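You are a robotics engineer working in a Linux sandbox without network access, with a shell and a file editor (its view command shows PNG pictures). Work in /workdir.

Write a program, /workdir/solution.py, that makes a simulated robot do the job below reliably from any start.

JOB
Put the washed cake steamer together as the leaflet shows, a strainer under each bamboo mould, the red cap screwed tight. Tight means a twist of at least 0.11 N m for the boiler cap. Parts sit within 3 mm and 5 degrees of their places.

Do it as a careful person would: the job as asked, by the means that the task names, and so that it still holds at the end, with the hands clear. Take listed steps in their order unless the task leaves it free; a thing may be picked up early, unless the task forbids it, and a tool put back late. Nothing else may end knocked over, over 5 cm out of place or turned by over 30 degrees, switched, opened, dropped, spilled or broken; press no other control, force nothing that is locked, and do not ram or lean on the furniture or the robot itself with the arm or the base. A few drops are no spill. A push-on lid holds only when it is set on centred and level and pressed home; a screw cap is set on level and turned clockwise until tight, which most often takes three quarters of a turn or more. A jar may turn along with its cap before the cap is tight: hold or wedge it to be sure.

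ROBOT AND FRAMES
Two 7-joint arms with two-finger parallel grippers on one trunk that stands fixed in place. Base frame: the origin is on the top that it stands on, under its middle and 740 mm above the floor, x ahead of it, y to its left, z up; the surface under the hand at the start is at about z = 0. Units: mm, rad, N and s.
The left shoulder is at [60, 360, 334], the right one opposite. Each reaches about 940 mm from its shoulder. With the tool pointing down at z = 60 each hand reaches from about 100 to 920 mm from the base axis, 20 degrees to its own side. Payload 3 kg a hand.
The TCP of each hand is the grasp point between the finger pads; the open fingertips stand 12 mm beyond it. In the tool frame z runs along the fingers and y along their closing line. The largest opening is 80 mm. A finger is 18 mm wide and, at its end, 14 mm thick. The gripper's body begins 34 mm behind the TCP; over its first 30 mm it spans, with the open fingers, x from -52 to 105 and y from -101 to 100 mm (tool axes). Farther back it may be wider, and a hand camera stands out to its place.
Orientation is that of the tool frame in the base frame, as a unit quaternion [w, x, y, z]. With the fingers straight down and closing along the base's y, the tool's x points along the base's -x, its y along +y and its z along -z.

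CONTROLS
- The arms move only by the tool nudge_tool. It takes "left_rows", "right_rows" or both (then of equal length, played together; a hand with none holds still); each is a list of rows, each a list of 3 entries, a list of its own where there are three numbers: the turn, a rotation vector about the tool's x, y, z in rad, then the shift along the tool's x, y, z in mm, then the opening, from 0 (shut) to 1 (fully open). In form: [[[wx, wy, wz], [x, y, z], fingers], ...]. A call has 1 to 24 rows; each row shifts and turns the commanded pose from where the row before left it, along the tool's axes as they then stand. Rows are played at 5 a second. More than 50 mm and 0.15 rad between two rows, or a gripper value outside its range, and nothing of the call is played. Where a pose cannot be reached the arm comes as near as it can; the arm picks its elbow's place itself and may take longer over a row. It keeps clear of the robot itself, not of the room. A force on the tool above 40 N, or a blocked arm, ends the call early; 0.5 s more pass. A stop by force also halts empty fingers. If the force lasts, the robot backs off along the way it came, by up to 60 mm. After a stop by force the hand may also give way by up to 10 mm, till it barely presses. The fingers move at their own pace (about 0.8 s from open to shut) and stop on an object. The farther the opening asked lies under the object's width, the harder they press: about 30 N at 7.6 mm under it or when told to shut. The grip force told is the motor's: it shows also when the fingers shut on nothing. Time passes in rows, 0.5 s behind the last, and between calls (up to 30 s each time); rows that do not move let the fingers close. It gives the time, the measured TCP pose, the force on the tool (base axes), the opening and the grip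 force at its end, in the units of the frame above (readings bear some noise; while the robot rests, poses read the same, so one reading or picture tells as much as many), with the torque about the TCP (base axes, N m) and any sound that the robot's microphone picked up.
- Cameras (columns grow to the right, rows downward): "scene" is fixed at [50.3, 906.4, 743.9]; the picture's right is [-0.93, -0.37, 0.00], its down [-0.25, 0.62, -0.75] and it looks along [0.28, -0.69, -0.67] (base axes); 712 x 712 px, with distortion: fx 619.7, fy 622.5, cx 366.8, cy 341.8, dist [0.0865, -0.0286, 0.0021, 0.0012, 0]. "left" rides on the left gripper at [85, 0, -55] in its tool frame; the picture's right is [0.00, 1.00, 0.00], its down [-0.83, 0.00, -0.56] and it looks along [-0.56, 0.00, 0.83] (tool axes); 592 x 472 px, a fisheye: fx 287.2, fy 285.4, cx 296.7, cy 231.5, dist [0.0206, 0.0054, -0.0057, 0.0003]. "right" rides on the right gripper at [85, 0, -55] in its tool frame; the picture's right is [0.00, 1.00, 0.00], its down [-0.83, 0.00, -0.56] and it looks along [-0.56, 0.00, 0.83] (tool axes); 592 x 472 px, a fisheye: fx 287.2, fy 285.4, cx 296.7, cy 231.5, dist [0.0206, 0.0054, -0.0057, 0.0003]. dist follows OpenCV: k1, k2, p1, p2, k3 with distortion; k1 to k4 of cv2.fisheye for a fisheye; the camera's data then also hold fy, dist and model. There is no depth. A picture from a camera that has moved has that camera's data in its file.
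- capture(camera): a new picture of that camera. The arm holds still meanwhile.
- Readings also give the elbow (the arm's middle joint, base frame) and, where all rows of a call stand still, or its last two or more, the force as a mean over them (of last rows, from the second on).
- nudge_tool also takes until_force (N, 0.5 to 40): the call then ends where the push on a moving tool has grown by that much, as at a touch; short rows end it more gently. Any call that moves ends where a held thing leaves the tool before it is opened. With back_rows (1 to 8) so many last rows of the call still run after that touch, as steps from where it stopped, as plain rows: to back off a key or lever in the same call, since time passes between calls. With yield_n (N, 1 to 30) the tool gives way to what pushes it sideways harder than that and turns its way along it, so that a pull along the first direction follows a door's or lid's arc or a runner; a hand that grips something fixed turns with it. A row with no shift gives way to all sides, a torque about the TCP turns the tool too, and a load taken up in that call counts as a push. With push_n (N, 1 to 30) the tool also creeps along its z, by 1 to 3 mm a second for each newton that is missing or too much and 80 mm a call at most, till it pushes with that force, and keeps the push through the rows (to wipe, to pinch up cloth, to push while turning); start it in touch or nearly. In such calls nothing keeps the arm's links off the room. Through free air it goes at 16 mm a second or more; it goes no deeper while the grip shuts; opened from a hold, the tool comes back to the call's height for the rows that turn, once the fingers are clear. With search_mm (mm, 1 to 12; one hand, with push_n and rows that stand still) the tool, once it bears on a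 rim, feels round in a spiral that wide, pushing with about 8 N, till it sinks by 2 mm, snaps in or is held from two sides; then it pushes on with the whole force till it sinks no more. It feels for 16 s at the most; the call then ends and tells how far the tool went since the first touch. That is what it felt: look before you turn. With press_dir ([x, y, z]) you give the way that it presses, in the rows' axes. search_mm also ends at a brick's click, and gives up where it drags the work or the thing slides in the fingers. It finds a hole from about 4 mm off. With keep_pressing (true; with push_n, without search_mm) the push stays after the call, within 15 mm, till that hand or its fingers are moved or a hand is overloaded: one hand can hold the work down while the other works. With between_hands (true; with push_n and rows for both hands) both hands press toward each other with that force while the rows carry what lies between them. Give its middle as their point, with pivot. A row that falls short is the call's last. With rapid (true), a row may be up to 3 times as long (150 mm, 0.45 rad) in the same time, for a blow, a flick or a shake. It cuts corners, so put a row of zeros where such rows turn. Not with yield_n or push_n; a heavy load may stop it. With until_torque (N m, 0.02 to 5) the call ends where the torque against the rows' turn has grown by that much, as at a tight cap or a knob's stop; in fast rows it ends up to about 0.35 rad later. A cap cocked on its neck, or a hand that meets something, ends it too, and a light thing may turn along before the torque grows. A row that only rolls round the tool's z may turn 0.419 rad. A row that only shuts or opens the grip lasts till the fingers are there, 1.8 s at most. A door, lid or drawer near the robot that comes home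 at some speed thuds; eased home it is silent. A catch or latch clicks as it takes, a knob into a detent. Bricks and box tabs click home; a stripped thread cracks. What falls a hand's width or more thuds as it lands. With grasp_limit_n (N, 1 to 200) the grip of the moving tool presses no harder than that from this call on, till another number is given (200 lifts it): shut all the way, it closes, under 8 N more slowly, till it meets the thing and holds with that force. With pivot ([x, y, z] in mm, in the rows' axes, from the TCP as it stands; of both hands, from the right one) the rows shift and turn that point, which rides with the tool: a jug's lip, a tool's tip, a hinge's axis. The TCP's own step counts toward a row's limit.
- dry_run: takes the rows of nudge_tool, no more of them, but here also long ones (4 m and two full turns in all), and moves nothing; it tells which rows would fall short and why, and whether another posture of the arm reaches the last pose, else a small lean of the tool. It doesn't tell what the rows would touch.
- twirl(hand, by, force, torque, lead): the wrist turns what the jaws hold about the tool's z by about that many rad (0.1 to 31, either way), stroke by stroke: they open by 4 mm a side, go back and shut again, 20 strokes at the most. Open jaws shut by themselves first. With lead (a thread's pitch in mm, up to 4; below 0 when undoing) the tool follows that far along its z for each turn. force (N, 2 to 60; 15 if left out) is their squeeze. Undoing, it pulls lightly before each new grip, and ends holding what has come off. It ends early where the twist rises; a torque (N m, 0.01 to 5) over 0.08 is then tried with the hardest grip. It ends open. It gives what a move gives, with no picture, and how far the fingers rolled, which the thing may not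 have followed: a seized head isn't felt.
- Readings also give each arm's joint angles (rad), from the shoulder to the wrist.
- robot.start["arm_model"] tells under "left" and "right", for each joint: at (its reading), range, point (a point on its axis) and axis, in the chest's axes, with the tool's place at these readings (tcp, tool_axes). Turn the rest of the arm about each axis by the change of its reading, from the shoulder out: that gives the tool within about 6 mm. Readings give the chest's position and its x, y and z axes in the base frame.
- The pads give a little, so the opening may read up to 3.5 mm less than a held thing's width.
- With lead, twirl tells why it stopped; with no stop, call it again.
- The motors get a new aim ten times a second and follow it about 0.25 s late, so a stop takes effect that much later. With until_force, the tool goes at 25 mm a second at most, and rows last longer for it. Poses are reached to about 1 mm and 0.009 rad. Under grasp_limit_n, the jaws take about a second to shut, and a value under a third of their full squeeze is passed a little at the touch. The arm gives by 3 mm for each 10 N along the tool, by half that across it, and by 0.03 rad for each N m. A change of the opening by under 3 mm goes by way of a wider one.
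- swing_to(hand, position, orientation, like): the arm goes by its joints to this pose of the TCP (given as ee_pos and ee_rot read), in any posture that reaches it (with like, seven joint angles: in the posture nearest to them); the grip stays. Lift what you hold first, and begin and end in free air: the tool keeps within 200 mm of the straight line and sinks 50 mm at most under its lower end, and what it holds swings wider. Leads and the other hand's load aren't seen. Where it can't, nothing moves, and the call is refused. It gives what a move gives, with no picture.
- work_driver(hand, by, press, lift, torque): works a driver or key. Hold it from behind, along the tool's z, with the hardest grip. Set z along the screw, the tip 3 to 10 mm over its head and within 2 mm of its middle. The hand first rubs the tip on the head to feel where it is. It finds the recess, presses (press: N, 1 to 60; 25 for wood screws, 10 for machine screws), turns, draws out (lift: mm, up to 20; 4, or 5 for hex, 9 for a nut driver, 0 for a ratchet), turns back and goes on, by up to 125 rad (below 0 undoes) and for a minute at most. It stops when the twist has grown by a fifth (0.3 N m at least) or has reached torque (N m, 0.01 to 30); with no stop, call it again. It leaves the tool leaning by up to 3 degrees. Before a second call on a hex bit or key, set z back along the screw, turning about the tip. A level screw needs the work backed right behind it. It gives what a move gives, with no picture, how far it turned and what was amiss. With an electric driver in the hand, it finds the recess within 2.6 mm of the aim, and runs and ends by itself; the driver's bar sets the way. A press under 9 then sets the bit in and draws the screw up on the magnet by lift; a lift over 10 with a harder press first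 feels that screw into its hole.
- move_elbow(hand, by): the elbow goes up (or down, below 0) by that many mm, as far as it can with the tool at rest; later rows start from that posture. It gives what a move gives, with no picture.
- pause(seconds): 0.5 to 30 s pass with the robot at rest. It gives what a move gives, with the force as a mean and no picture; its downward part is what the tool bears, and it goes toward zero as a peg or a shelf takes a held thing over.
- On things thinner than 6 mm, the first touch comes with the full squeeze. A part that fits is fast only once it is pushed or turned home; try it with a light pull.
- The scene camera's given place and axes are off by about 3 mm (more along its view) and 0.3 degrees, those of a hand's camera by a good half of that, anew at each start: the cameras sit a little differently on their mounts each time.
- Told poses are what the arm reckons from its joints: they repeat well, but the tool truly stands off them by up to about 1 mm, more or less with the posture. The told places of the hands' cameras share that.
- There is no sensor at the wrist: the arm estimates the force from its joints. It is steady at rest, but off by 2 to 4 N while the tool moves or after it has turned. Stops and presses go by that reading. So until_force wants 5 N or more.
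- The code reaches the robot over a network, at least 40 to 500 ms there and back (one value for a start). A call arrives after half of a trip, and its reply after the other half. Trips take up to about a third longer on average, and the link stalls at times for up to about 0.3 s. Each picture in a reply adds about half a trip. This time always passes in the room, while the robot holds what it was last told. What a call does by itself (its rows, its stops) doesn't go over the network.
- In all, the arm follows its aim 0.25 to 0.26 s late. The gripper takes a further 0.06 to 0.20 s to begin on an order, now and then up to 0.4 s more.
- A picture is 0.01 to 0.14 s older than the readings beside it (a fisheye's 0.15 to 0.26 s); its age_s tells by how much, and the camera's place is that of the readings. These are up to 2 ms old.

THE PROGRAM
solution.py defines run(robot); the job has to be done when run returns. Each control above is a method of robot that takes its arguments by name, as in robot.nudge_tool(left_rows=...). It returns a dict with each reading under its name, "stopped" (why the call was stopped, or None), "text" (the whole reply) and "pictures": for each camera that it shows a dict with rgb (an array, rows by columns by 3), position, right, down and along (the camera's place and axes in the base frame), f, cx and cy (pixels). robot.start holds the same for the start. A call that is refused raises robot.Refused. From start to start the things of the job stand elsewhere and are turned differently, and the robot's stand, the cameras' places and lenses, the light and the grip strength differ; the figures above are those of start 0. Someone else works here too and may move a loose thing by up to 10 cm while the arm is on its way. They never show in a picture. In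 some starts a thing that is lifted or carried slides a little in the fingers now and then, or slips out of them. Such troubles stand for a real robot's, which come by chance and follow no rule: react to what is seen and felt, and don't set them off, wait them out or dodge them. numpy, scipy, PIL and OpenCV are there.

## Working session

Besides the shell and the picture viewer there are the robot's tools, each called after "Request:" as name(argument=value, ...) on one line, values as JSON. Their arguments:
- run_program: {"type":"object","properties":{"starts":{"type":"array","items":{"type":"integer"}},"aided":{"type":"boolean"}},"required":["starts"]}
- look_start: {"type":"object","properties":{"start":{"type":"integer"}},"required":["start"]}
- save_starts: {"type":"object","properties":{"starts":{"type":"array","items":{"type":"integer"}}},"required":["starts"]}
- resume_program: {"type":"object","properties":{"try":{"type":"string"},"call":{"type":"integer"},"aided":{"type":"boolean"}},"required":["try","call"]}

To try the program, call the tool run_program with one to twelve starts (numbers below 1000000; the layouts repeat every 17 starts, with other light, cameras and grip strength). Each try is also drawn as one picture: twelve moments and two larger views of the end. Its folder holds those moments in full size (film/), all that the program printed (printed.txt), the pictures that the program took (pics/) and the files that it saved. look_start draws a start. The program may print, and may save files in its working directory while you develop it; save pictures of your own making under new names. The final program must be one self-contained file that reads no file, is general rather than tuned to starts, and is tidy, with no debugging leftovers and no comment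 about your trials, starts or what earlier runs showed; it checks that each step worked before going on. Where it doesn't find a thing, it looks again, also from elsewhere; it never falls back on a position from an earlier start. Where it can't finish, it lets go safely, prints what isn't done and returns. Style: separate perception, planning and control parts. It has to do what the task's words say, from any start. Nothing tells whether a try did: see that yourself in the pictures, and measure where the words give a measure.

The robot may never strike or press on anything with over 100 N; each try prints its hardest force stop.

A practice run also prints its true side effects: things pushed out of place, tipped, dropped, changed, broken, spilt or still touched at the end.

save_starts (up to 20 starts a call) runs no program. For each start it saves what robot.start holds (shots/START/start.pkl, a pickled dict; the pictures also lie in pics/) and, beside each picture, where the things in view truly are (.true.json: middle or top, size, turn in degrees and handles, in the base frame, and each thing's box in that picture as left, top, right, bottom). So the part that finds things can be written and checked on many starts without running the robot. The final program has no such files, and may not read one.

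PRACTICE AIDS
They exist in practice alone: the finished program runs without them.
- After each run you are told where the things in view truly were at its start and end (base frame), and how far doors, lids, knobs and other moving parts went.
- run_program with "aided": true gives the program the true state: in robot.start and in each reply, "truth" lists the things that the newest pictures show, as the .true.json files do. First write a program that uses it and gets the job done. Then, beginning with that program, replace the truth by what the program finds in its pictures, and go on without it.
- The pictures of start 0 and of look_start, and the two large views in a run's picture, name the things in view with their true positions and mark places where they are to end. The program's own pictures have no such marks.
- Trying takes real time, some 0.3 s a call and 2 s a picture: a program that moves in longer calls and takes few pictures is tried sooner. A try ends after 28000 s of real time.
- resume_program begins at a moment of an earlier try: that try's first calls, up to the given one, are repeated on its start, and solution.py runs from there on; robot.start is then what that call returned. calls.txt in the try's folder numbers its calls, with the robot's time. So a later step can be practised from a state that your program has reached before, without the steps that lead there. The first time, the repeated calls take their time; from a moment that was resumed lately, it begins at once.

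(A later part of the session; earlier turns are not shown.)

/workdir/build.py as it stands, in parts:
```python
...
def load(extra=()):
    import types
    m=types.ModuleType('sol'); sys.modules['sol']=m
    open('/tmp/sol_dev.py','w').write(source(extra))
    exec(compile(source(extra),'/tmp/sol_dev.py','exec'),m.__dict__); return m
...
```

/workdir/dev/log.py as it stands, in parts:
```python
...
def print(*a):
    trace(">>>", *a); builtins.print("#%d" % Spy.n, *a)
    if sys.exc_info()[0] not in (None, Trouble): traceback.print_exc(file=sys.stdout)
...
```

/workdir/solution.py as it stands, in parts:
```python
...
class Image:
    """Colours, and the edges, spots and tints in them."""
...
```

```bash
cd /workdir && ls runs/026_start121/pics | tr '\n' ' ' | cut -c1-3000; echo; sed -n 150,182p runs/026_start121/calls.txt; cat src/25_plan.py
```

```text
000_left.json 000_left.png 000_right.json 000_right.png 000_scene.json 000_scene.png 009_left.json 009_left.png 011_left.json 011_left.png 014_left.json 014_left.png 017_right.json 017_right.png 020_right.json 020_right.png 023_right.json 023_right.png 030_left.json 030_left.png 035_left.json 035_left.png 041_left.json 041_left.png 045_left.json 045_left.png 047_left.json 047_left.png 050_left.json 050_left.png 055_left.json 055_left.png 058_left.json 058_left.png 060_left.json 060_left.png 062_left.json 062_left.png 077_left.json 077_left.png 081_right.json 081_right.png 085_right.json 085_right.png 088_right.json 088_right.png 093_right.json 093_right.png 098_right.json 098_right.png 100_right.json 100_right.png 103_right.json 103_right.png 105_right.json 105_right.png 110_right.json 110_right.png 112_right.json 112_right.png 116_right.json 116_right.png 120_right.json 120_right.png 126_right.json 126_right.png 128_right.json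 128_right.png 130_right.json 130_right.png 132_right.json 132_right.png 138_right.json 138_right.png 140_right.json 140_right.png 142_right.json 142_right.png 147_right.json 147_right.png 152_right.json 152_right.png 155_right.json 155_right.png 157_right.json 157_right.png 159_right.json 159_right.png 165_right.json 165_right.png 167_right.json 167_right.png 170_right.json 170_right.png 175_right.json 175_right.png 180_right.json 180_right.png 182_right.json 182_right.png 184_right.json 184_right.png 187_right.json 187_right.png 192_right.json 192_right.png 194_right.json 194_right.png 197_right.json 197_right.png 202_right.json 202_right.png 210_right.json 210_right.png 214_right.json 214_right.png 216_right.json 216_right.png 219_right.json 219_right.png 220_right.json 220_right.png 221_right.json 221_right.png 223_right.json 223_right.png 224_right.json 224_right.png 227_right.json 227_right.png 233_left.json 233_left.png 239_right.json 239_right.png 241_right.json 241_right.png 244_right.json 244_right.png 246_right.json 246_right.png 248_right.json 248_right.png 251_right.json 251_right.png 253_right.json 253_right.png 255_right.json 255_right.png 258_right.json 258_right.png 260_right.json 260_right.png 262_right.json 262_right.png 265_right.json 265_right.png 267_right.json 267_right.png 270_left.json 270_left.png 272_left.json 272_left.png 278_right.json 278_right.png 280_right.json 280_right.png 

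150 406.4 s nudge_tool
151 407.9 s nudge_tool
152 409.9 s nudge_tool
153 410.0 s capture
154 413.2 s swing_to
155 413.3 s capture
156 415.3 s nudge_tool
157 415.4 s capture
158 418.9 s nudge_tool
159 419.0 s capture
160 421.2 s nudge_tool
161 423.9 s nudge_tool
162 424.9 s nudge_tool
163 426.2 s nudge_tool
164 426.3 s capture
165 427.6 s nudge_tool
166 427.6 s capture
167 433.7 s swing_to
168 434.6 s swing_to
169 434.7 s capture
170 443.1 s dry_run
171 448.1 s nudge_tool
172 449.5 s nudge_tool
173 449.6 s capture
174 452.2 s nudge_tool
175 453.4 s nudge_tool
176 455.0 s nudge_tool
177 457.4 s nudge_tool
178 458.6 s nudge_tool
179 459.8 s nudge_tool
180 464.1 s swing_to
181 464.2 s capture
182 489.5 s swing_to


# ======================================================================================
# Planning: free space and ways through it
# ======================================================================================

ROOM_BEHIND = 400.0     # the cameras do not look there, so the arms go no farther back


def solids_in(scene, without=None):
    """Everything that the arms must not touch. Till the table has been surveyed, all that could stand on it."""
    walls = [*scene.walls, wall_at(-AHEAD, ROOM_BEHIND)]
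    solids = scene.fixtures() + [Solid(wall, (500, 2000), -1000, 2000, (500, 0)) for wall in walls]
    solids.append(Solid(pose(), (300, 40), 0, 2000, (-420, 0)))       # no arm passes behind the stand
    if not scene.surveyed:
        return solids + [Solid(pose(), (330, 900), 0, 125, (470, 0)), Solid(pose(), (130, 900), 0, 275, (700, 0))]
    for tray, side in itertools.product(scene.trays, (-1, 1)):
        solids += [Solid(tray, (3, TRAY_HALF[1]), 0, TRAY_RIM, (side * (TRAY_HALF[0] - 3), 0)),
                   Solid(tray, (TRAY_HALF[0], 3), 0, TRAY_RIM, (0, side * (TRAY_HALF[1] - 3)))]
    return solids + scene.boiler_solids() + scene.thing_solids(without)


def load_balls(kind, grasp):
    """Balls that cover a held thing, in the tool frame; grasp is the tool's pose in the thing's frame."""
    if kind is PLATE:
        centres, radius = list(itertools.product(np.linspace(-88, 88, 7), np.linspace(-69, 69, 6), [12])), 19
    else:
        count = int(np.ceil(kind.height / 25))
        centres, radius = [(0, 0, (k + 0.5) * kind.height / count) for k in range(count)], kind.radius + 2
    return np.column_stack([carry(invert(grasp), centres), np.full(len(centres), radius)])


def bulk(arm, q):
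    """Balls that cover a whole arm, in the base frame."""
    frames = arm.frames(q)
    hand = np.array([(0, -62, -62, 56), (0, 62, -62, 56), (0, 0, -62, 58), (85, 0, -68, 35), (0, -35, -5, 35),
                     (0, 35, -5, 35)], float)
    return np.vstack([np.column_stack([arm.ball_centres(frames), arm.radii]),
                      np.column_stack([carry(frames[8], hand[:, :3]), hand[:, 3]])])


@dataclass(frozen=True)
class Margins:
    arm: float       # what the links, the gripper's body and the fingers or the load keep from things
    body: float
    finger: float
    floor: float     # the height that they all keep
    robot: float     # what they keep from the robot beyond what its own control demands


TRAVEL = Margins(18, 20, 18, 85, 11)
HOVER = Margins(16, 14, 12, 0, 0)
WORK = Margins(14, 4.5, 2, -20, 0)
CRAMPED = Margins(9, 2, 0.3, -20, 0)        # for a thing that cannot be gripped otherwise
SEATING = Margins(14, 4.5, -15, -20, 0)     # over a seat the fingers are free by design, and close to its face


class Space:
    """The room that one arm has, with its fingers at some width and perhaps a load, among solids and the other arm.

    A room of zero means that the margins are just kept. The load also stays out of the solids in no_load_in.
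    """

    AMPLE = 25.0
    OWN_GAP, OTHER_GAP = 21.0, 36.0                                   # the control halts an arm at these gaps
    FOOT = ((104, 0, 165), ((95, 80), 0, 125, (-95, 0)))              # and at these solids round each arm's foot

    def __init__(self, arm, solids, other, width, margins, load=None, no_load_in=()):
        self.arm, self.solids, self.other, self.margins, self.no_load_in = arm, solids, other, margins, no_load_in
        self.feet = [Solid(pose(arm.shoulder * [1, side, 0]), *part) for side in (1, -1) for part in self.FOOT]
        hand = hand_balls(width)
        self.tool_balls = hand if load is None else np.vstack([hand, load])
        self.body, self.hand, self.load = slice(len(hand) - FINGER_BALLS), slice(len(hand)), slice(len(hand), None)
        self.tool_reach = self.tool_balls[:, 3] + margins.finger
        self.tool_reach[self.body] += margins.body - margins.finger

    def room_among(self, centres, reach, solids):
        """Least free distance between each set of balls and some solids."""
        points, reaches = centres.reshape(-1, 3), np.tile(reach, len(centres))
        room = np.full(len(points), self.AMPLE)
        watch = reach.max() + self.AMPLE
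        low, high = points.min(0) - watch, points.max(0) + watch
        for solid in solids:
            if (solid.centre + solid.extent > low).all() and (solid.centre - solid.extent < high).all():
                near = np.flatnonzero(np.abs(points[:, 2] - solid.centre[2]) < solid.extent[2] + watch)
                near = near[(np.abs(points[near, :2] - solid.centre[:2]) < solid.extent[:2] + watch).all(1)]
                room[near] = np.minimum(room[near], solid.distance(points[near]) - reaches[near])
        return room.reshape(len(centres), -1).min(1)

    def room_from_other_arm(self, centres, radii):
        points, reach = centres.reshape(-1, 3), radii + self.OTHER_GAP + self.margins.robot
        watch = self.other[:, 3:] + reach.max() + self.AMPLE
        others = self.other[:, :3]
        near = self.other[((others + watch > points.min(0)) & (others - watch < points.max(0))).all(1)]
        if not len(near):
            return self.AMPLE
        return ((cdist(points, near[:, :3]) - near[:, 3]).min(1).reshape(len(centres), -1) - reach).min(1)

    def room_of_tool(self, poses):
        centres, radii = carry(poses, self.tool_balls[:, :3]), self.tool_balls[:, 3]
        room = self.room_among(centres[:, self.hand], radii[self.hand] + self.margins.robot, self.feet)
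        room = np.minimum(room, self.room_among(centres, self.tool_reach, self.solids))
        room = np.minimum(room, self.room_from_other_arm(centres, radii))
        room = np.minimum(room, (centres[:, self.body, 2] - self.tool_reach[self.body]).min(1) - TRAY_FLOOR)
        if self.no_load_in:
            room = np.minimum(room, self.room_among(centres[:, self.load], self.tool_reach[self.load], self.no_load_in))
        return np.minimum(room, (centres[..., 2] - radii).min(1) - self.margins.floor)

    def room_of_arm(self, frames):
        """The room of the links, and that between the far end of the arm and its own near end."""
        arm, margins = self.arm, self.margins
        centres = arm.ball_centres(frames)
        moving, radii = centres[:, arm.link > 1], arm.radii[arm.link > 1]
        room = self.room_among(moving, radii + margins.arm, self.solids)
        room = np.minimum(room, self.room_from_other_arm(moving, radii))
        room = np.minimum(room, self.room_among(moving, radii + margins.robot, self.feet))
        room = np.minimum(room, (moving[..., 2] - radii).min(1) - max(margins.floor, TRAY_RIM + margins.arm))
        tool = self.tool_balls[::2]
        for balls, radii, near_end in ((carry(frames[:, 8], tool[:, :3]), tool[:, 3], (arm.link > 0) & (arm.link <= 4)),
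                                       (centres[:, arm.link >= 5], arm.radii[arm.link >= 5], arm.link <= 2)):
            own = centres[:, near_end]
            squares = ((balls ** 2).sum(-1)[:, :, None] + (own ** 2).sum(-1)[:, None]
                       - 2 * balls @ np.swapaxes(own, 1, 2))
            gaps = np.sqrt(np.maximum(squares, 0)) - radii[:, None] - arm.radii[near_end]
            room = np.minimum(room, gaps.min((1, 2)) - self.OWN_GAP - margins.robot)
        return room

    def room(self, q):
        frames = self.arm.frames(q)
        return np.minimum(self.room_of_tool(frames[:, 8]), self.room_of_arm(frames))


JOINT_WEIGHT = np.array([1.0, 1.0, 0.8, 0.8, 0.5, 0.5, 0.25])


def effort(a, b):
    return np.linalg.norm((a - b) * JOINT_WEIGHT, axis=-1)


def joint_line(a, b):
    return a + np.linspace(0, 1, int(effort(a, b) / 0.02) + 3)[:, None] * (b - a)


def swings_along(arm, a, b):
    """Cuts a joint move into pieces in which the tool keeps near the straight line, as swing_to wants it."""
    tools = arm.tool_pose(joint_line(a, b))
    straight = np.array([tools[0], *between(tools[0], tools[-1], len(tools) - 1)])
    tilts, strays = np.linalg.norm((tools - straight)[:, :3, 2:], axis=1).max(0)
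    sinks = straight[:, 2, 3].min() - tools[:, 2, 3].min()
    if strays < 130 and tilts < 0.25 and sinks < 25:
        return [b]
    return swings_along(arm, a, (a + b) / 2) + swings_along(arm, (a + b) / 2, b)


def find_way(space, start, goal, rng, upright=None, most_lean=np.pi):
    """Postures to swing through from start to goal, by a lazily checked road map; None if there is no way.

    upright is the load's axis in the tool frame, which may lean by most_lean at the most.
    """
    arm = space.arm
    end_rooms = np.minimum(space.room(np.array([start, goal])), 0) - 1

    def free(q):
        needed = np.minimum(0, np.minimum(end_rooms[0] + 100 * effort(q, start), end_rooms[1] + 100 * effort(q, goal)))
        level = True if upright is None else arm.tool_pose(q)[:, 2, :3] @ upright > np.cos(most_lean)
        return (space.room(q) >= needed) & level

    def raised(q):
        return arm.track(q, [shifted(arm.tool_pose(q), rise * UP) for rise in (40, 80, 130, 190, 260)])[0]

    def levelled(q):
        if upright is None:
            return q
        tools = arm.tool_pose(q)
        tools[:, :3, :3] = turn(np.cross(tools[:, :3, :3] @ upright, UP)) @ tools[:, :3, :3]
        return arm.track(q, [tools])[0][:, 0]

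    anchors = np.vstack([start, goal, raised(start), raised(goal)])
    for spread in (0.0, 0.2, 0.3, 0.3, 0.45, 0.6, 0.8, 1.2):
        ends = anchors[rng.integers(len(anchors), size=(2, 160))]
        fresh = ends[0] + rng.random((160, 1)) * (ends[1] - ends[0]) + rng.normal(0, spread, (160, 7))
        fresh = np.clip(levelled(np.clip(fresh, arm.low, arm.high)), arm.low + 0.1, arm.high - 0.1)
        nodes = np.vstack([anchors, fresh[free(fresh)][:40 if spread else 0]])
        cost = effort(nodes[:, None], nodes[None]) + 0.3
        cost[2:][arm.slack(nodes[2:]) < 0.03] = np.inf
        known = {}
        for _ in range(200):
            length, before = dijkstra(cost, indices=0, return_predecessors=True)
            if not np.isfinite(length[1]):
                break
            route = [1]
            while route[0] != 0:
                route.insert(0, before[route[0]])
            for i, j in zip(route, route[1:]):
                if (i, j) not in known:
                    line = joint_line(nodes[i], nodes[j])
                    known[i, j] = free(line[2::6]).all() and free(line).all()
                if not known[i, j]:
                    cost[i, j] = cost[j, i] = np.inf
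                    break
            else:
                return [q for i, j in zip(route, route[1:]) for q in swings_along(arm, nodes[i], nodes[j])]
    return None


# ======================================================================================
# Planning: grasps
# ======================================================================================

FINGER_GAP = 6.5
JOINT_SLACK = 0.07
YAWS = np.radians(np.arange(0, 360, 7.5))


def is_endwise(grasp):
    """Whether the fingers shut on a thing's ends."""
    return abs(grasp[2, 1]) > 0.7


def span(kind, grasp):
    return kind.height if is_endwise(grasp) else 2 * kind.radius


def opening_for(kind, grasp=pose()):
    return min(span(kind, grasp) + (4 if kind is PLATE else 2) * FINGER_GAP, FULL_OPENING)


def awkwardness(arm, q):
    """A cost for postures near joint limits, with a low or flung-out elbow or a twisted shoulder."""
    return (0.12 / np.maximum(arm.slack(q), 0.02) + 0.15 * np.abs(q[..., 2]) + 0.1 * np.abs(q[..., 4])
            + 0.6 * np.maximum(np.abs(q[..., 1]) - 0.9, 0) + 0.5 * np.maximum(np.abs(q[..., 0]) - 1.7, 0))


def tightness(room):
    return 10 / (np.maximum(room, 0) + 2.5)


@dataclass
class Approach:
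    """A way to work: swing to the posture at the first pose, go across to the second and straight down to the third."""
    side: str
    posture: np.ndarray
    poses: np.ndarray
< truncated lines 279-313 >
        slants[hover.room_of_tool(shifted(targets[slanting], rise * np.nan_to_num(slants))) < -10] = np.nan
    slanting, slants = slanting[np.isfinite(slants[:, 0])], slants[np.isfinite(slants[:, 0])]
    number = np.append(np.arange(len(targets)), slanting)
    above = first_free(hover, targets[number], np.vstack([np.tile(UP, (len(targets), 1)), slants]),
                       (60 if seating else 45) + np.array([0, 20, 45, 70, 100, 140]))
    first = shifted(above, away_from_posts(hover.arm, above) - aside * ahead[number])
    first = first_free(travel, first, UP, (0, 20, 40, 60, 85, 120))
    found = np.isfinite(first[:, 0, 0])
    return np.stack([first, above, targets[number]], 1)[found], number[found]


def approaches(work, hover, travel, targets, aside=0.0):
    """The best approaches to each of some tool poses."""
    if not len(targets):
        return []
    arm, tool_room = work.arm, work.room_of_tool(targets)
    choice = np.flatnonzero(tool_room > 0)
    corners, number = ways_in(hover, travel, targets[choice], aside, work.margins is SEATING)
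    choice = choice[number]
    if not len(choice):
        return []
    number, q = arm.postures(corners[:, 2], 48)
    number, q = number[arm.slack(q) > JOINT_SLACK], q[arm.slack(q) > JOINT_SLACK]
    if not len(q):
        return []
    room = np.minimum(tool_room[choice[number]], work.room_of_arm(arm.frames(q)))
    order = np.argsort(awkwardness(arm, q) + tightness(room))
    order = order[room[order] > 0]
    if not len(order):
        return []
    best = np.concatenate([order[number[order] == index][:16:3] for index in np.unique(number)])
    choice, corners, q, room = choice[number[best]], corners[number[best]], q[best], room[best]
    steps = [corners[:, k] + share * (corners[:, k - 1] - corners[:, k])
             for k in (2, 1) for share in (0.25, 0.5, 0.75, 1)]
    path, short = arm.track(q, steps)
    room = np.minimum(room, work.room(path[:, :4].reshape(-1, 7)).reshape(len(q), -1).min(1))
    path = np.concatenate([q[:, None], path], 1)
    bustle = np.abs(np.diff(path, axis=1)).sum(1).max(1)
    good = np.flatnonzero((room > 0) & (short < 1) & (arm.slack(path).min(1) > JOINT_SLACK) & (bustle < 1.5))
    for space, index in ((travel, 8), (hover, 7), (hover, 6), (hover, 5)):
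        good = good[space.room(path[good, index]) > 0] if len(good) else good
    slant = np.linalg.norm(unit(corners[:, 1, :3, 3] - corners[:, 2, :3, 3])[:, :2], axis=1)
    cost = tightness(room) + awkwardness(arm, path).max(1) + bustle + 0.4 * slant
    return [Approach(arm.side, path[k, -1], corners[k], cost[k], choice[k]) for k in good]


@dataclass
class Grip:
    grasp: np.ndarray       # the tool's pose in the frame of the thing that it holds
    tools: np.ndarray       # the tool's poses in that frame from which the fingers may shut on it
    stance: np.ndarray      # the thing's pose over its seat when it is let go
    cost: float


def spun(grasp, angles):
    """A pose turned about its parent's z by each of the angles."""
    return np.array([pose(rotation=turn_z(angle)) for angle in angles]) @ grasp


def upright_grips(kind):
    """Leaning, off-centre and shallow grips are second best."""
    if kind is PLATE:
        styles = itertools.product((0, 10, -10, 20, 30), [0], [0])
    else:
        styles = itertools.product((0, 8, -8, 16, -16, -23, -29, 24, 32, 39, 46, 51), (0, -5, 5), (0, 4, 7))
    for pitch, ahead, higher in styles:
        grasp = pose([ahead, 0, kind.grip + higher], downward(0, np.radians(pitch)))
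        cost = max(0.035 * pitch, -0.05 * pitch) + 0.14 * abs(ahead) + 0.04 * higher ** 2
        yield Grip(grasp, spun(grasp, YAWS), pose(), cost)


def fallen_grips(thing):
    """Grips that turn a fallen thing by about a quarter, as the hand leans one way to take it and the other to let go.

    As a last choice it is only carried to where there is room for that: a lying thing by its sides or by its ends.
    The fingers may meet a lying thing askew.
    """
    kind, lying = thing.kind, thing.quarters == 1
    spin = pose(rotation=turn_z(heading(invert(thing.pose) @ settled(thing, 0)) * lying))
    level = (spin @ invert(tipped(kind, thing.quarters * np.pi / 2)))[:3, :3]       # the ground's axes in its frame
    least = 80 if kind is MOULD else 58 if lying else 75
    pitches = (-48, -42, -29, -23, -16, -8, 0, 24, 32, 39, 46, 51, 61, 69)
    styles = [(first, np.pi * (second > first), abs(first - second), (kind.grip if lying else -1) * UP)
              for first, second in itertools.permutations(pitches, 2) if least <= abs(first - second) < 90]
    if lying:
        pitches, middle = (0, -16, -29, 16, 32, 46), kind.height / 2 * UP
        points = [middle, middle - 18 * UP, middle + 18 * UP] if kind is MOULD else [middle]
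        styles += itertools.product(pitches, (0, np.pi), [0], points)
        styles += itertools.product(pitches, (np.pi / 2, -np.pi / 2), [0], [middle + (kind.radius - 7) * level[:, 2]])
    else:
        flip = tipped(kind, np.pi)
        yield from (Grip(flip @ grip.grasp, flip @ grip.tools, flip, grip.cost + 6) for grip in upright_grips(kind))
    for pitch, yaw, angle, point in styles:
        grasp, pivot = pose(point, level @ downward(yaw, np.radians(pitch))), pose(point, level)
        stance = tipped(kind, thing.quarters * np.pi / 2 - np.radians(angle)) @ invert(spin)
        cost = 0.06 * (90 - angle) + 0.02 * abs(pitch) + 3 * is_endwise(grasp)
        yield Grip(grasp, pivot @ spun(invert(pivot) @ grasp, [0] if lying else YAWS), stance, cost)
        if lying and opening_for(kind, grasp) < FULL_OPENING:
            yield Grip(grasp, pivot @ spun(invert(pivot) @ grasp, (-0.3, -0.15, 0.15, 0.3)), stance, cost + 2)


def turns_on_seat(kind, stance):
    """The angles by which a thing may be turned on its seat. One that stays lying points about along the seat's x."""
    if kind is PLATE:
        return np.array([0, np.pi])
    return YAWS[np.abs(wrap(YAWS)) < 0.6] if abs(stance[2, 2]) < 0.01 else YAWS


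class Planner:
    """Chooses arms, grasps and ways in the scene as it is known."""

    def __init__(self, scene, arms):
        self.scene, self.arms = scene, arms
        self.rng = np.random.default_rng(0)
        self.rest = {side: self.resting_posture(arm) for side, arm in arms.items()}
        self.start_afresh()

    def start_afresh(self, margins=WORK):
        self.margins = margins      # those for gripping
        self.avoid = []             # arms and postures that have not worked for a grip

    @staticmethod
    def resting_posture(arm):
        """Upright over the arm's own foot, where it is least in the other one's way."""
        _, postures = arm.postures(pose(arm.shoulder + [320, 0, 266], downward(0, 0.5))[None], 200)
        return postures[np.argmin(np.abs(postures[:, [0, 2]]).sum(1))]

    def space(self, side, width, margins, thing=None, grasp=None, other_posture=None):
        """The space of one arm beside the other at rest. A thing with a grasp is carried; one without is worked on."""
        other = self.arms[OTHER[side]]
        other_bulk = bulk(other, self.rest[other.side] if other_posture is None else other_posture)
        load = None if grasp is None else load_balls(thing.kind, grasp)
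        no_load_in = []
        if load is not None and thing.kind is CAP:
            no_load_in = [Solid(self.scene.boiler, (95, BOILER_HALF[1] - 5), 0, 2000, (-45, 0))]
        return Space(self.arms[side], solids_in(self.scene, thing), other_bulk, width, margins, load, no_load_in)

    def spaces(self, side, margins, thing, grasp):
        """The spaces for the three legs of an approach to where a thing is gripped or set down."""
        width = opening_for(thing.kind, grasp)
        return (self.space(side, width, margins, thing), self.space(side, width, HOVER, thing, grasp),
                self.space(side, width, TRAVEL, thing, grasp))

    def places(self, side, thing, grasp, seat, angles, stance):
        """Approaches that bring a thing, held by that grasp, to a stance on its seat, turned by any of the angles."""
        aside = 0 if thing.kind is PLATE else 25 + 45 * max(grasp[2, 0], 0)
        return approaches(*self.spaces(side, SEATING, thing, grasp), seat @ spun(stance @ grasp, angles), aside)

    def pick(self, thing, seat, postures):
        """The best approach to grip a thing such that the same arm can then set it on the seat; None if none."""
        best, best_cost = None, np.inf
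        work = cache(lambda side, width: self.space(side, width, self.margins, thing))
        grips = sorted(fallen_grips(thing) if thing.quarters else upright_grips(thing.kind), key=lambda grip: grip.cost)
        least_rest = 0.9        # what any approach costs besides its grip and its tightness
        for grip, side in itertools.product(grips, self.arms):
            if grip.cost + tightness(Space.AMPLE) + least_rest > best_cost:
                break
            targets = thing.pose @ grip.tools
            room = work(side, opening_for(thing.kind, grip.grasp)).room_of_tool(targets)
            worth = np.flatnonzero((room > 0) & (grip.cost + tightness(room) + least_rest < best_cost))
            picks = approaches(*self.spaces(side, self.margins, thing, grip.grasp), targets[worth])
            picks = [way for way in picks if grip.cost + way.cost < best_cost
                     and not any(side == s and effort(way.posture, q) < 0.4 for s, q in self.avoid)]
            angles = YAWS if thing.kind is PLATE else turns_on_seat(thing.kind, grip.stance)[::2]
            places = picks and self.places(side, thing, grip.grasp, seat, angles, grip.stance)
            if not places:
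                continue
            starts, ends = (np.array([way.posture for way in ways]) for ways in (picks, places))
            onward = 0.2 * effort(starts[:, None], ends[None]) + 0.4 * np.array([way.cost for way in places])
            if thing.kind is PLATE:
                mismatch = YAWS[[worth[way.choice] for way in picks], None] - YAWS[[way.choice for way in places]]
                onward[np.abs(wrap(mismatch, np.pi)) > 0.01] = np.inf
            cost = grip.cost + np.array([way.cost for way in picks]) + 0.12 * effort(starts, postures[side])
            cost += onward.min(1) - 0.4
            if cost.min() < best_cost:
                best, best_cost = replace(picks[cost.argmin()], grip=grip), cost.min()
                if thing.quarters == 2:
                    best.grip = replace(grip, stance=grip.stance @ grip.grasp @ invert(grip.tools[worth[best.choice]]))
        return best

    def place(self, side, thing, grasp, seat, posture, stance):
        """Approaches that set a held thing on its seat, the best first."""
        ways = self.places(side, thing, grasp, seat, turns_on_seat(thing.kind, stance), stance)
        return sorted(ways, key=lambda way: way.cost + 0.3 * effort(way.posture, posture))

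    def hindrance(self, thing, seat, postures):
        """A loose neighbour without which the thing could be gripped, or None."""
        everything = self.scene.things
        distance = {other: np.linalg.norm(other.pose[:2, 3] - thing.pose[:2, 3]) for other in everything
                    if other is not thing and not other.fitted and other.kind is not PLATE}
        try:
            for other in sorted(distance, key=distance.get)[:3]:
                self.scene.things = [each for each in everything if each is not other]
                if distance[other] < 250 and self.pick(thing, seat, postures):
                    return other
        finally:
            self.scene.things = everything
        return None

    def free_spots(self, thing, away_from=None):
        """Places in easy reach where a small thing can stand with room all round; x is the way a hand can lean best."""
        x, y = np.meshgrid(np.arange(250, 480, 10.0), np.arange(-520, 521, 10.0))
        points = np.column_stack([x.ravel(), y.ravel(), np.full(x.size, 10.0)])
        room = np.full(len(points), 110.0)
        for solid in solids_in(self.scene, thing):
            room = np.minimum(room, solid.distance(points) * (2.2 if solid.half[-1] < TRAY_RIM else 1))
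        if away_from is not None:
            room = np.minimum(room, 0.5 * np.linalg.norm(points[:, :2] - away_from.pose[:2, 3], axis=1))
        on_tray = np.array([self.scene.ground(point) for point in points]) > 0
        worth = room + 30 * on_tray - 0.15 * np.abs(points[:, 0] - 390) - 0.05 * np.abs(points[:, 1] - thing.pose[1, 3])
        for _ in range(4):
            best = worth.argmax()
            x, y, _ = points[best]
            worth[np.linalg.norm(points - points[best], axis=1) < 90] = -np.inf
            if room[best] > thing.kind.height / 2 + 15:
                spots = shifted(spun(pose(), YAWS[::2]), [x, y, self.scene.ground(points[best])])
                space = self.space("left" if y > 0 else "right", FULL_OPENING, HOVER, thing)
                leaning = [spots @ pose(40 * UP, downward(0, pitch)) for pitch in (0.8, 0.4, -0.4)]
                yield spots[sum(map(space.room_of_tool, leaning)).argmax()]

    def screwing(self, cap, postures):
        """The best approach to the cap from straight above."""
        grasp = pose([0, 0, CAP.grip], downward(0))
        targets = shifted(spun(grasp, YAWS), cap.pose[:3, 3])
        ways = [way for side in self.arms for way in approaches(*self.spaces(side, SEATING, cap, grasp), targets)]
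        return min(ways, default=None, key=lambda way: way.cost + 0.3 * effort(way.posture, postures[way.side]))

    def lookouts(self, point, height, postures, sides=("left", "right"), yaws=YAWS[::4]):
        """Arms and postures that hold a camera over a point, looking down; the best first."""
        found = []
        for side in sides:
            arm, space = self.arms[side], self.space(side, 80, TRAVEL)
            tools = np.array([pose(np.append(point[:2], height), downward(yaw, pitch)) @ pose(-HAND_CAMERA)
                              for yaw in yaws for pitch in (0.6, 0.3)])
            number, q = arm.postures(tools, 48)
            if len(q):
                room = space.room(q)
                cost = (awkwardness(arm, q) + tightness(room) + 0.3 * effort(q, postures[side]) + 0.7 * (number % 2)
                        + np.where((room > 0) & (arm.slack(q) > 0.08), 0, np.inf))
                found += [(cost[k], side, q[k]) for k in np.argsort(cost)[:20:5] if np.isfinite(cost[k])]
        return [(side, q) for _, side, q in sorted(found, key=lambda entry: entry[0])]

    def can_follow(self, side, posture, poses, width, thing):
        """Whether the arm gets straight through these poses with nearly all of its margins left."""
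        arm = self.arms[side]
        corners = [arm.tool_pose(posture), *poses]
        path, short = arm.track(posture, [step for a, b in zip(corners, corners[1:]) for step in between(a, b, 5)])
        return short < 1.5 and self.space(side, width, self.margins, thing).room(path).min() > -1.5
```

```bash
cd /workdir && cat src/20_arm.py src/30_hand.py src/05_things.py
```

```text
# ======================================================================================
# Planning: the arms
# ======================================================================================

class Arm:
    """Kinematics and bulk of one arm. Joint angles are in the arm's own convention, see from_reading."""

    LINKS = ((0, 0, 0), (0, 0, -1), (0, 316, 1), (82.5, 0, 1), (-82.5, 384, -1), (0, 0, 1), (88, 0, 1))
    TOOL_LENGTH = 207.0
    CONVENTION = {"left": ((-1, 1, -1, -1, -1, -1, -1), -1), "right": ((1, 1, 1, -1, 1, -1, 1), 1)}
    # link, x, y, z, radius; link 0 is the fixed foot
    BALLS = np.array([
        (0, 0, 0, -310, 74), (0, 0, 0, -240, 62), (0, -50, 38, -300, 62), (0, -50, -38, -300, 62),
        (0, -105, 38, -295, 60), (0, -105, -38, -295, 60),
        (1, 0, 0, -190, 60), (1, 0, -10, -140, 60), (1, 0, -45, -80, 58), (1, 0, -70, 0, 58), (1, 0, -25, 0, 60),
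        (2, 0, 0, 25, 60), (2, 0, 0, 70, 58), (2, 0, -80, 45, 58), (2, 0, -135, 10, 60), (2, 0, -185, 0, 60),
        (3, 0, 0, -100, 60), (3, 20, 15, -55, 56), (3, 82, 60, 0, 54), (3, 82, 20, 0, 54),
        (4, 0, 0, 20, 54), (4, 0, 0, 60, 54), (4, -55, 55, 25, 54), (4, -82, 100, 0, 58),
        (5, 0, 0, -225, 58), (5, 0, 35, -185, 48), (5, 0, 68, -140, 36), (5, 0, 82, -100, 34), (5, 0, 86, -60, 34),
        (5, 0, 78, 0, 50), (5, 0, 35, 0, 50),
        (6, 0, 0, 5, 50), (6, 45, 5, 5, 48), (6, 88, 35, 0, 48), (6, 88, -10, 0, 48),
        (7, 0, 0, 75, 46), (7, 35, 35, 82, 28), (7, 52, 52, 84, 20)], float)

    def __init__(self, side, model, chest):
        sign, mirror = self.CONVENTION[side]
        self.side = side
        self.sign = np.array(sign, float)
        self.zero = np.array([0, 0, 0, 0, 0, np.pi, mirror * np.pi / 4])
        self.shoulder = np.array(model["point"][0], float) + chest
        self.tool = pose([0, 0, self.TOOL_LENGTH], turn_z(mirror * 0.75 * np.pi))
        self.low, self.high = np.sort(self.from_reading(np.array(model["range"]).T), axis=0)
        self.high[5] = np.pi        # a loaded arm does not swing through the stretched wrist
        self.link, self.radii = self.BALLS[:, 0].astype(int), self.BALLS[:, 4]
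        sideways = np.isin(self.link, (2, 4, 6))[:, None]
        self.centres = self.BALLS[:, 1:4] * np.where(sideways, [1, 1, mirror], [1, mirror, 1])

    def from_reading(self, angles):
        return self.sign * np.asarray(angles, float) + self.zero

    def to_reading(self, q):
        return (q - self.zero) * self.sign

    def step(self, index, angle):
        offset, length, twist = self.LINKS[index]
        c, s, flat = np.cos(angle), np.sin(angle), 1 - abs(twist)
        T = np.zeros(np.shape(angle) + (4, 4))
        T[..., 0, 0], T[..., 0, 1], T[..., 0, 3] = c, -s, offset
        T[..., 1, 0], T[..., 1, 1], T[..., 1, 2], T[..., 1, 3] = s * flat, c * flat, -twist, -twist * length
        T[..., 2, 0], T[..., 2, 1], T[..., 2, 2], T[..., 2, 3] = s * twist, c * twist, flat, flat * length
        T[..., 3, 3] = 1
        return T

    def frames(self, q):
        """The foot, the seven links and the tool, for any array of postures."""
        q = np.asarray(q, float)
        chain = [np.broadcast_to(pose(self.shoulder), q.shape[:-1] + (4, 4))]
        for index in range(7):
            chain.append(chain[-1] @ self.step(index, q[..., index]))
        return np.stack(chain + [chain[-1] @ self.tool], axis=-3)

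    def tool_pose(self, q):
        return self.frames(q)[..., 8, :, :]

    def ball_centres(self, frames):
        at = frames[..., self.link, :3, :]
        return np.einsum("...ij,...j->...i", at[..., :3], self.centres) + at[..., 3]

    def slack(self, q):
        """Angle from each posture to its nearest joint limit."""
        return np.minimum(q - self.low, self.high - q).min(-1)

    def postures(self, targets, samples):
        """All postures that reach each of some tool poses, with the last joint sampled: target numbers, postures."""
        number = np.repeat(np.arange(len(targets)), samples)
        q7 = np.tile(np.linspace(self.low[6], self.high[6], samples), len(targets))
        wrist = targets[number] @ invert(self.tool) @ invert(self.step(6, q7))
        to_shoulder = np.einsum("nji,nj->ni", wrist[:, :3, :3], self.shoulder - wrist[:, :3, 3])
        offset, upper, lower = self.LINKS[3][0], self.LINKS[2][1], self.LINKS[4][1]
        a, b = np.hypot(offset, upper), np.hypot(offset, lower)
        with np.errstate(invalid="ignore"):
            inner = np.arccos((a * a + b * b - (to_shoulder ** 2).sum(1)) / (2 * a * b))
            q4 = inner + np.arctan2(upper, offset) + np.arctan2(lower, offset) - 2 * np.pi
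            across = offset - offset * np.cos(q4) - upper * np.sin(q4)
            along = offset * np.sin(q4) - upper * np.cos(q4) - lower
            first = np.arcsin(to_shoulder[:, 2] / across)
        found = []
        for q5 in (first, wrap(np.pi - first)):
            q6 = np.arctan2(along, across * np.cos(q5)) - np.arctan2(to_shoulder[:, 1], to_shoulder[:, 0])
            q6 = wrap(q6 - 1.87) + 1.87
            R = (wrist @ invert(self.step(3, q4) @ self.step(4, q5) @ self.step(5, q6)))[:, :3, :3]
            for flip in (1, -1):
                q1 = np.arctan2(flip * R[:, 1, 2], flip * R[:, 0, 2])
                q2 = flip * np.arccos(np.clip(R[:, 2, 2], -1, 1))
                q3 = np.arctan2(flip * R[:, 2, 1], -flip * R[:, 2, 0])
                found.append(np.stack([q1, q2, q3, q4, q5, q6, q7], 1))
        found = np.concatenate(found)
        valid = self.slack(np.nan_to_num(found, nan=np.inf)) > 0
        return np.tile(number, 4)[valid], found[valid]

    def track(self, q, targets):
        """Postures along a list of tool poses, with the least joint motion; and how far they fall short (mm)."""
        path, short = [], 0.0
        for target in targets:
            for _ in range(3):
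                frames = self.frames(q)
                axes, points, tool = frames[..., 1:8, :3, 2], frames[..., 1:8, :3, 3], frames[..., 8, :, :]
                J = np.concatenate([np.cross(axes, tool[..., None, :3, 3] - points), 300 * axes], -1)
                spin = 0.5 * np.cross(tool[..., :3, :3], target[..., :3, :3], axis=-2).sum(-1)
                error = np.concatenate([target[..., :3, 3] - tool[..., :3, 3], 300 * spin], -1)
                gain = np.linalg.solve(np.swapaxes(J, -1, -2) @ J + 25 * np.eye(6), error[..., None])
                q = np.clip(q + (J @ gain)[..., 0], self.low, self.high)
            short = np.maximum(short, np.linalg.norm(error, axis=-1))
            path.append(q)
        return np.stack(path, -2), short



# ======================================================================================
# Control: one arm
# ======================================================================================

class Trouble(Exception):
    """A step did not work out; the job goes on from what is seen next."""


class Hand:
    """Moves one arm and keeps its latest readings."""

    def __init__(self, robot, side):
        self.robot, self.side = robot, side
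        self.arm = Arm(side, robot.start["arm_model"][side], np.array(robot.start["chest position"]))
        self.load, self.grasp = None, None      # what it holds, and the tool's pose in that thing's frame
        self.stance = None                      # how that thing is to stand when it is let go
        self.way_out = []                       # the poses that lead back to free air, the last one first
        self.read(robot.start)
        self.aim, self.opening = self.pose, FULL_OPENING

    def read(self, reply):
        w, x, y, z = reply[self.side + "_ee_rot"]
        self.pose = pose(reply[self.side + "_ee_pos"], Rotation.from_quat([x, y, z, w]).as_matrix())
        self.posture = self.arm.from_reading(reply[self.side + "_joint angles"])
        self.width = reply[self.side + "_width"]
        self.stopped, self.out_of_reach = reply["stopped"], "out of reach" in reply["text"]
        if self.load is not None:
            self.load.pose = self.pose @ invert(self.grasp)

    def stands_in(self, posture):
        """Whether the tool and the elbow are where they are in that posture."""
        here, there = self.arm.frames(np.array([self.posture, posture]))
        distance, angle = separation(here[8], there[8])
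        return distance < 5 and angle < 0.03 and separation(here[4], there[4])[0] < 35

    def has_lost_load(self):
        return self.load is not None and self.width < span(self.load.kind, self.grasp) - 8

    def check_hold(self):
        if self.has_lost_load():
            raise Trouble(f"the {self.load.kind.name} has left the fingers")

    def rows_through(self, poses):
        changes = (invert(a) @ b for a, b in zip([self.aim, *poses], poses))
        return [[Rotation.from_matrix(change[:3, :3]).as_rotvec().tolist(), change[:3, 3].tolist(),
                 min(self.opening / FULL_OPENING, 1.0)] for change in changes]

    def nudge(self, rows, **options):
        self.read(self.robot.nudge_tool(**{self.side + "_rows": rows}, **options))

    def reaches(self, corners):
        """Asks the robot whether the arm gets straight through these poses."""
        poses = [step for a, b in zip([self.aim, *corners], corners) for step in between(a, b, 4)]
        return "fall short" not in self.robot.dry_run(**{self.side + "_rows": self.rows_through(poses)})["text"]

    def move(self, target, step=15.0, until_force=None):
        """Straight to a pose. With until_force it tells whether it touched something on the way."""
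        distance, angle = separation(self.aim, target)
        start, way = self.aim[:3, 3], unit(target[:3, 3] - self.aim[:3, 3])
        poses = between(self.aim, target, int(max(distance / step, angle / 0.08)) + 1)
        options = {"until_force": until_force} if until_force else {}
        for first in range(0, len(poses), 24):
            self.nudge(self.rows_through(poses[first:first + 24]), **options)
            self.aim = poses[first:first + 24][-1]
            behind = separation(self.pose, self.aim)[0] > 5
            touched = "as was asked" in self.stopped if self.stopped else behind and not self.out_of_reach
            if self.stopped and touched:
                self.aim = pose(start + way * ((self.pose[:3, 3] - start) @ way), self.aim[:3, :3])
            elif self.stopped or (behind and self.out_of_reach):
                self.aim = self.pose
            self.check_hold()
            if touched and until_force:
                return True
            if self.stopped or behind:
                raise Trouble(f"the {self.side} arm fell short: {self.stopped or 'it gets no farther'}")
        return False

    def enter(self, target, step=15.0, until_force=None):
        """Moves among the things, and notes the way back."""
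        self.way_out.append(self.aim)
        return self.move(target, step, until_force)

    def back_out(self, step=15.0, legs=9):
        for _ in range(min(legs, len(self.way_out))):
            self.move(self.way_out[-1], step)
            self.way_out.pop()

    def feel_in(self):
        """Feels for the seat under the held thing, and pushes it home."""
        self.nudge(self.rows_through([self.aim] * 3), push_n=10, search_mm=4, press_dir=(-self.pose[2, :3]).tolist())
        self.aim = self.pose
        self.check_hold()

    def swing(self, posture):
        target = self.arm.tool_pose(posture)
        x, y, z, w = Rotation.from_matrix(target[:3, :3]).as_quat()
        self.read(self.robot.swing_to(hand=self.side, position=target[:3, 3].tolist(), orientation=[w, x, y, z],
                                      like=self.arm.to_reading(posture).tolist()))
        self.aim = self.pose if self.stopped else target
        self.check_hold()
        if self.stopped:
            raise Trouble(f"the {self.side} arm was stopped: {self.stopped}")

    def set_fingers(self, opening):
        self.load = None
        if abs(opening - self.opening) > 3:
            self.opening = opening
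            self.nudge(self.rows_through([self.aim]))
            if self.stopped:
                self.aim = self.pose

    def grip(self, thing, grip):
        """Shuts the fingers on a thing, which turns it square to them."""
        self.set_fingers(0.0)
        if abs(self.width - span(thing.kind, grip.grasp) + 1) > 3:
            raise Trouble(f"the fingers shut to {self.width:.0f} mm, which is no {thing.kind.name}")
        at = invert(self.pose) @ thing.pose
        axis = unit(at[:3, 2] * ((0, 1, 0) if is_endwise(grip.grasp) else (1, 0, 1)))
        self.load, self.stance = thing, grip.stance
        self.grasp = invert(pose(rotation=turn(np.cross(at[:3, 2], axis))) @ at)

    def let_go(self):
        self.set_fingers(opening_for(self.load.kind, self.grasp))

    def twirl(self, angle, torque):
        """Screws what stands between the fingers. Gives how far they rolled and whether the twist stopped them."""
        reply = self.robot.twirl(hand=self.side, by=angle, force=25, torque=torque, lead=THREAD_PITCH * np.sign(angle))
        self.read(reply)
        self.aim, self.opening = self.pose, self.width
        return reply["fingers rolled"], "rose to the torque" in reply["text"]

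    def shot(self, picture=None):
        picture = picture or self.robot.capture(camera=self.side)["pictures"][self.side]
        return Shot(self.side, picture, self.pose, self.width, [] if self.load is None else solids_of(self.load))

# ======================================================================================
# The things of the job. Each frame has its origin in the middle of the thing's foot.
# ======================================================================================

@dataclass(frozen=True)
class Kind:
    name: str
    radius: float     # where the fingers take it
    height: float
    grip: float       # height of the TCP over its foot
    overlap: float    # how far it goes down over what holds it


CAP = Kind("cap", 18.5, 18.0, 16.0, 5.0)
PLATE = Kind("nozzle plate", 14.0, 44.0, 35.0, 10.0)
STRAINER = Kind("strainer", 16.0, 19.0, 17.0, 15.0)
MOULD = Kind("mould", 22.5, 75.0, 55.0, 19.0)

BOILER_HALF, BOILER_RIM = np.array([134.8, 79.8]), 95.0     # x points from the middle to the neck
OPENING_HALF = np.array([96.8, 76.7])                       # it lies round the plate's seat
NECK, NECK_RADIUS, NECK_BORE = np.array([100.0, 0.0, 113.2]), 13.2, 9.9
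CAP_SEAT, CAP_BORE = np.array([100.0, 0.0, 108.5]), 13.5
THREAD_PITCH = 2.5
PLATE_SEAT = np.array([-35.0, 0.0, 86.5])
PLATE_HALF, PLATE_FACE = np.array([99.9, 80.8]), 10.8
NOZZLES = np.array([(x, y, 26.5) for x in (-58, 58) for y in (-42, 42)])
NOZZLE_RADIUS, NOZZLE_FOOT = 11.7, 13.0
TRAY_HALF, TRAY_FLOOR, TRAY_RIM = np.array([180.0, 160.0]), 4.0, 14.0
LEAFLET_HALF_WIDTH, LEAFLET_LENGTH, LEAFLET_LEAN = 211.0, 304.0, np.radians(30)   # origin under its front edge
COUNTS = {PLATE: 1, MOULD: 4, CAP: 1, STRAINER: 4}


@dataclass(eq=False)
class Thing:
    kind: Kind
    pose: np.ndarray
    fitted: bool = False
    tumbled: bool = False       # whether either of its ends may be the top

    @property
    def middle(self):
        return self.pose[:3, 3] + self.pose[:3, 2] * self.kind.height / 2

    @property
    def quarters(self):
        """0 if it is upright, 1 if it lies on its side, 2 if it is upside down."""
        return round(lean(self.pose) / (np.pi / 2))


def tipped(kind, angle):
    """The pose of a round thing that is tipped about y by an angle and rests on the origin, its middle over it."""
    rotation = turn([0, angle, 0])
    height = abs(np.cos(angle)) * kind.height / 2 + abs(np.sin(angle)) * kind.radius
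    return pose(height * UP - rotation[:, 2] * kind.height / 2, rotation)


def settled(thing, ground):
    """The pose in which a thing comes to rest on level ground."""
    axis = thing.pose[:3, 2]
    direction = np.arctan2(axis[1], axis[0]) if thing.quarters == 1 else heading(thing.pose)
    return pose([*thing.middle[:2], ground], turn_z(direction)) @ tipped(thing.kind, thing.quarters * np.pi / 2)


def end_for_end(thing):
    return thing.pose @ pose(thing.kind.height * UP, turn([np.pi, 0, 0]))


def foot_toward(thing, point):
    """A round thing's pose, with the end that is nearer to a point taken as its foot."""
    return end_for_end(thing) if (point - thing.middle) @ thing.pose[:3, 2] > 0 else thing.pose


def solids_of(thing):
    if thing.kind is not PLATE:
        return [Solid(thing.pose, thing.kind.radius, 0, thing.kind.height)]
    return ([Solid(thing.pose, PLATE_HALF, 0, PLATE_FACE), Solid(thing.pose, PLATE.radius, 0, PLATE.height)]
            + [Solid(thing.pose, NOZZLE_RADIUS, 0, nozzle[2], nozzle) for nozzle in NOZZLES])


def mast_solids(camera):
    """The stand between the arms. Its pole leans back, and toward the fixed camera where it carries that."""
    foot = np.array([0.0, 0.0, 107.0])
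    tips = [np.array([-170.0, 0.0, 900.0])]
    if np.hypot(*camera[:2]) < 350:
        tips.append(camera - [130, 0, 150])
    solids = [Solid(pose(), 49, 0, 68), Solid(pose(), 32, 68, 88), Solid(pose(), (97, 25), 87, 108, (-24, 0)),
              Solid(pose(camera), 70, -70, 70)]
    for tip in tips:
        pole = pose(foot, aligned(tip - foot))
        solids += [Solid(pole, 22, 0, 150), Solid(pole, 40, 150, 400), Solid(pole, 65, 400, 1000)]
    return solids


def wall_at(direction, distance):
    """The frame of a wall that stands across a level direction: on its foot, with x into it."""
    return pose(direction * distance, turn_z(np.arctan2(direction[1], direction[0])))


def wall_beyond(direction, balls):
    """The nearest that a wall could be, given some balls that are known to be free."""
    return wall_at(direction, (balls[:, :3] @ direction + balls[:, 3]).max() + 25)


@dataclass
class Scene:
    """What is known of the room. Its things are those whose places are known."""
    fixed_camera: np.ndarray
    shoulders: list
    boiler: np.ndarray = None
    leaflet: np.ndarray = None
    trays: list = field(default_factory=list)
    walls: list = field(default_factory=list)      # the one to the right and the one ahead
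    things: list = field(default_factory=list)
    mirages: list = field(default_factory=list)    # fallen things that were made out from afar and were not there
    surveyed: bool = False
    disturbed: bool = False                        # whether something may have fallen over

    def loose(self, kind):
        return [thing for thing in self.things if thing.kind is kind and not thing.fitted]

    def missing(self, kind):
        return COUNTS[kind] - sum(thing.kind is kind for thing in self.things)

    def is_complete(self):
        return not any(self.missing(kind) for kind in COUNTS)

    def is_mirage(self, thing):
        return any(other.kind is thing.kind and other.quarters % 2 == thing.quarters % 2
                   and np.linalg.norm(other.middle - thing.middle) < 12 for other in self.mirages)

    def on_boiler(self, point):
        return self.boiler is not None and (np.abs(carry(invert(self.boiler), point)[0, :2]) < BOILER_HALF).all()

    def ground(self, point):
        """Height of the table, the tray or the boiler's top at a point."""
        if self.on_boiler(point):
            return PLATE_SEAT[2] + PLATE_FACE
        on_tray = any((np.abs(carry(invert(tray), point)[0, :2]) < TRAY_HALF).all() for tray in self.trays)
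        return TRAY_FLOOR if on_tray else 0.0

    def move_boiler(self, to):
        for thing in self.things:
            if thing.fitted:
                thing.pose = to @ invert(self.boiler) @ thing.pose
        self.boiler = to

    def fixtures(self):
        solids = mast_solids(self.fixed_camera)
        if self.leaflet is not None:
            sheet = self.leaflet @ pose(rotation=turn([0, LEAFLET_LEAN, 0]))
            solids.append(Solid(sheet, (60, LEAFLET_HALF_WIDTH + 4), 0, LEAFLET_LENGTH + 6, (57, 0)))
        return solids

    def boiler_solids(self):
        return [Solid(self.boiler, BOILER_HALF, 0, BOILER_RIM), Solid(self.boiler, NECK_RADIUS, 0, NECK[2], NECK)]

    def thing_solids(self, *without):
        return [solid for thing in self.things if thing not in without for solid in solids_of(thing)]


HAND_CAMERA = np.array([85.0, 0.0, -55.0])
FULL_OPENING = 80.0
FINGER_BALLS = 16


def hand_balls(width):
    """Balls (x, y, z, radius) that cover the gripper, in the tool frame; the fingers come last."""
    balls = [(x, y, -44, 10) for x in (-10.5, 10.5) for y in np.linspace(-91, 91, 14)]
    balls += [(0, y, -62, 22) for y in np.linspace(-80, 80, 9)]
    balls += [(0, y, -86, 31 - abs(y) / 10) for y in np.linspace(-78, 78, 7)]
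    balls += [(0, y, -108, 16) for y in (-88, -60, 60, 88)]
    balls += [(-46, y, z, 7) for y in (-10, 10) for z in (-50, -59, -68, -77)] + [(-34, y, -51, 7) for y in (-10, 10)]
    balls += [(x, y, z, 8.5) for x, z in ((86, -64), (96, -57), (103, -67), (93, -74)) for y in (-6, 6)]
    balls += [(72, 0, -76, 7), (58, 0, -82, 7), (44, 0, -88, 7)]
    for side in (-1, 1):
        y = width / 2
        balls += [(x, side * (y + 7), z, 7) for x in (-2.5, 2.5) for z in (5, -2)]
        balls += [(0, side * (y + out), z, 10.5) for out, z in ((10, -10), (14, -17), (17, -23), (17, -30))]
    return np.array(balls, float)
```

```bash
cd /workdir && md5sum solution.py && python3 - <<'E'
from PIL import Image
import json
n=['180_right','182_right','184_right','187_right','192_right','194_right','197_right','202_right','210_right']
W,H=592,472
s=Image.new('RGB',(W*3,H*3))
for i,k in enumerate(n):
    im=Image.open(f'runs/026_start121/pics/{k}.png').convert('RGB')
    s.paste(im,((i%3)*W,(i//3)*H))
    print(k,json.load(open(f'runs/026_start121/pics/{k}.json')).get('position'))
s.save('my/s121.png')
E
```

```text
fae9f3a7605f9d5d64541c43eab8ec11  solution.py
180_right [114.5, -67.1, 198.1]
182_right [286.2, -127.3, 253.3]
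184_right [280.7, -165.1, 252.5]
187_right [281.1, -164.2, 217.5]
192_right [280.9, -165.0, 252.6]
194_right [287.0, -126.9, 252.6]
197_right [232.4, 83.7, 138.6]
202_right [194.5, 167.5, 60.5]
210_right [137.5, 174.5, 269.9]
```

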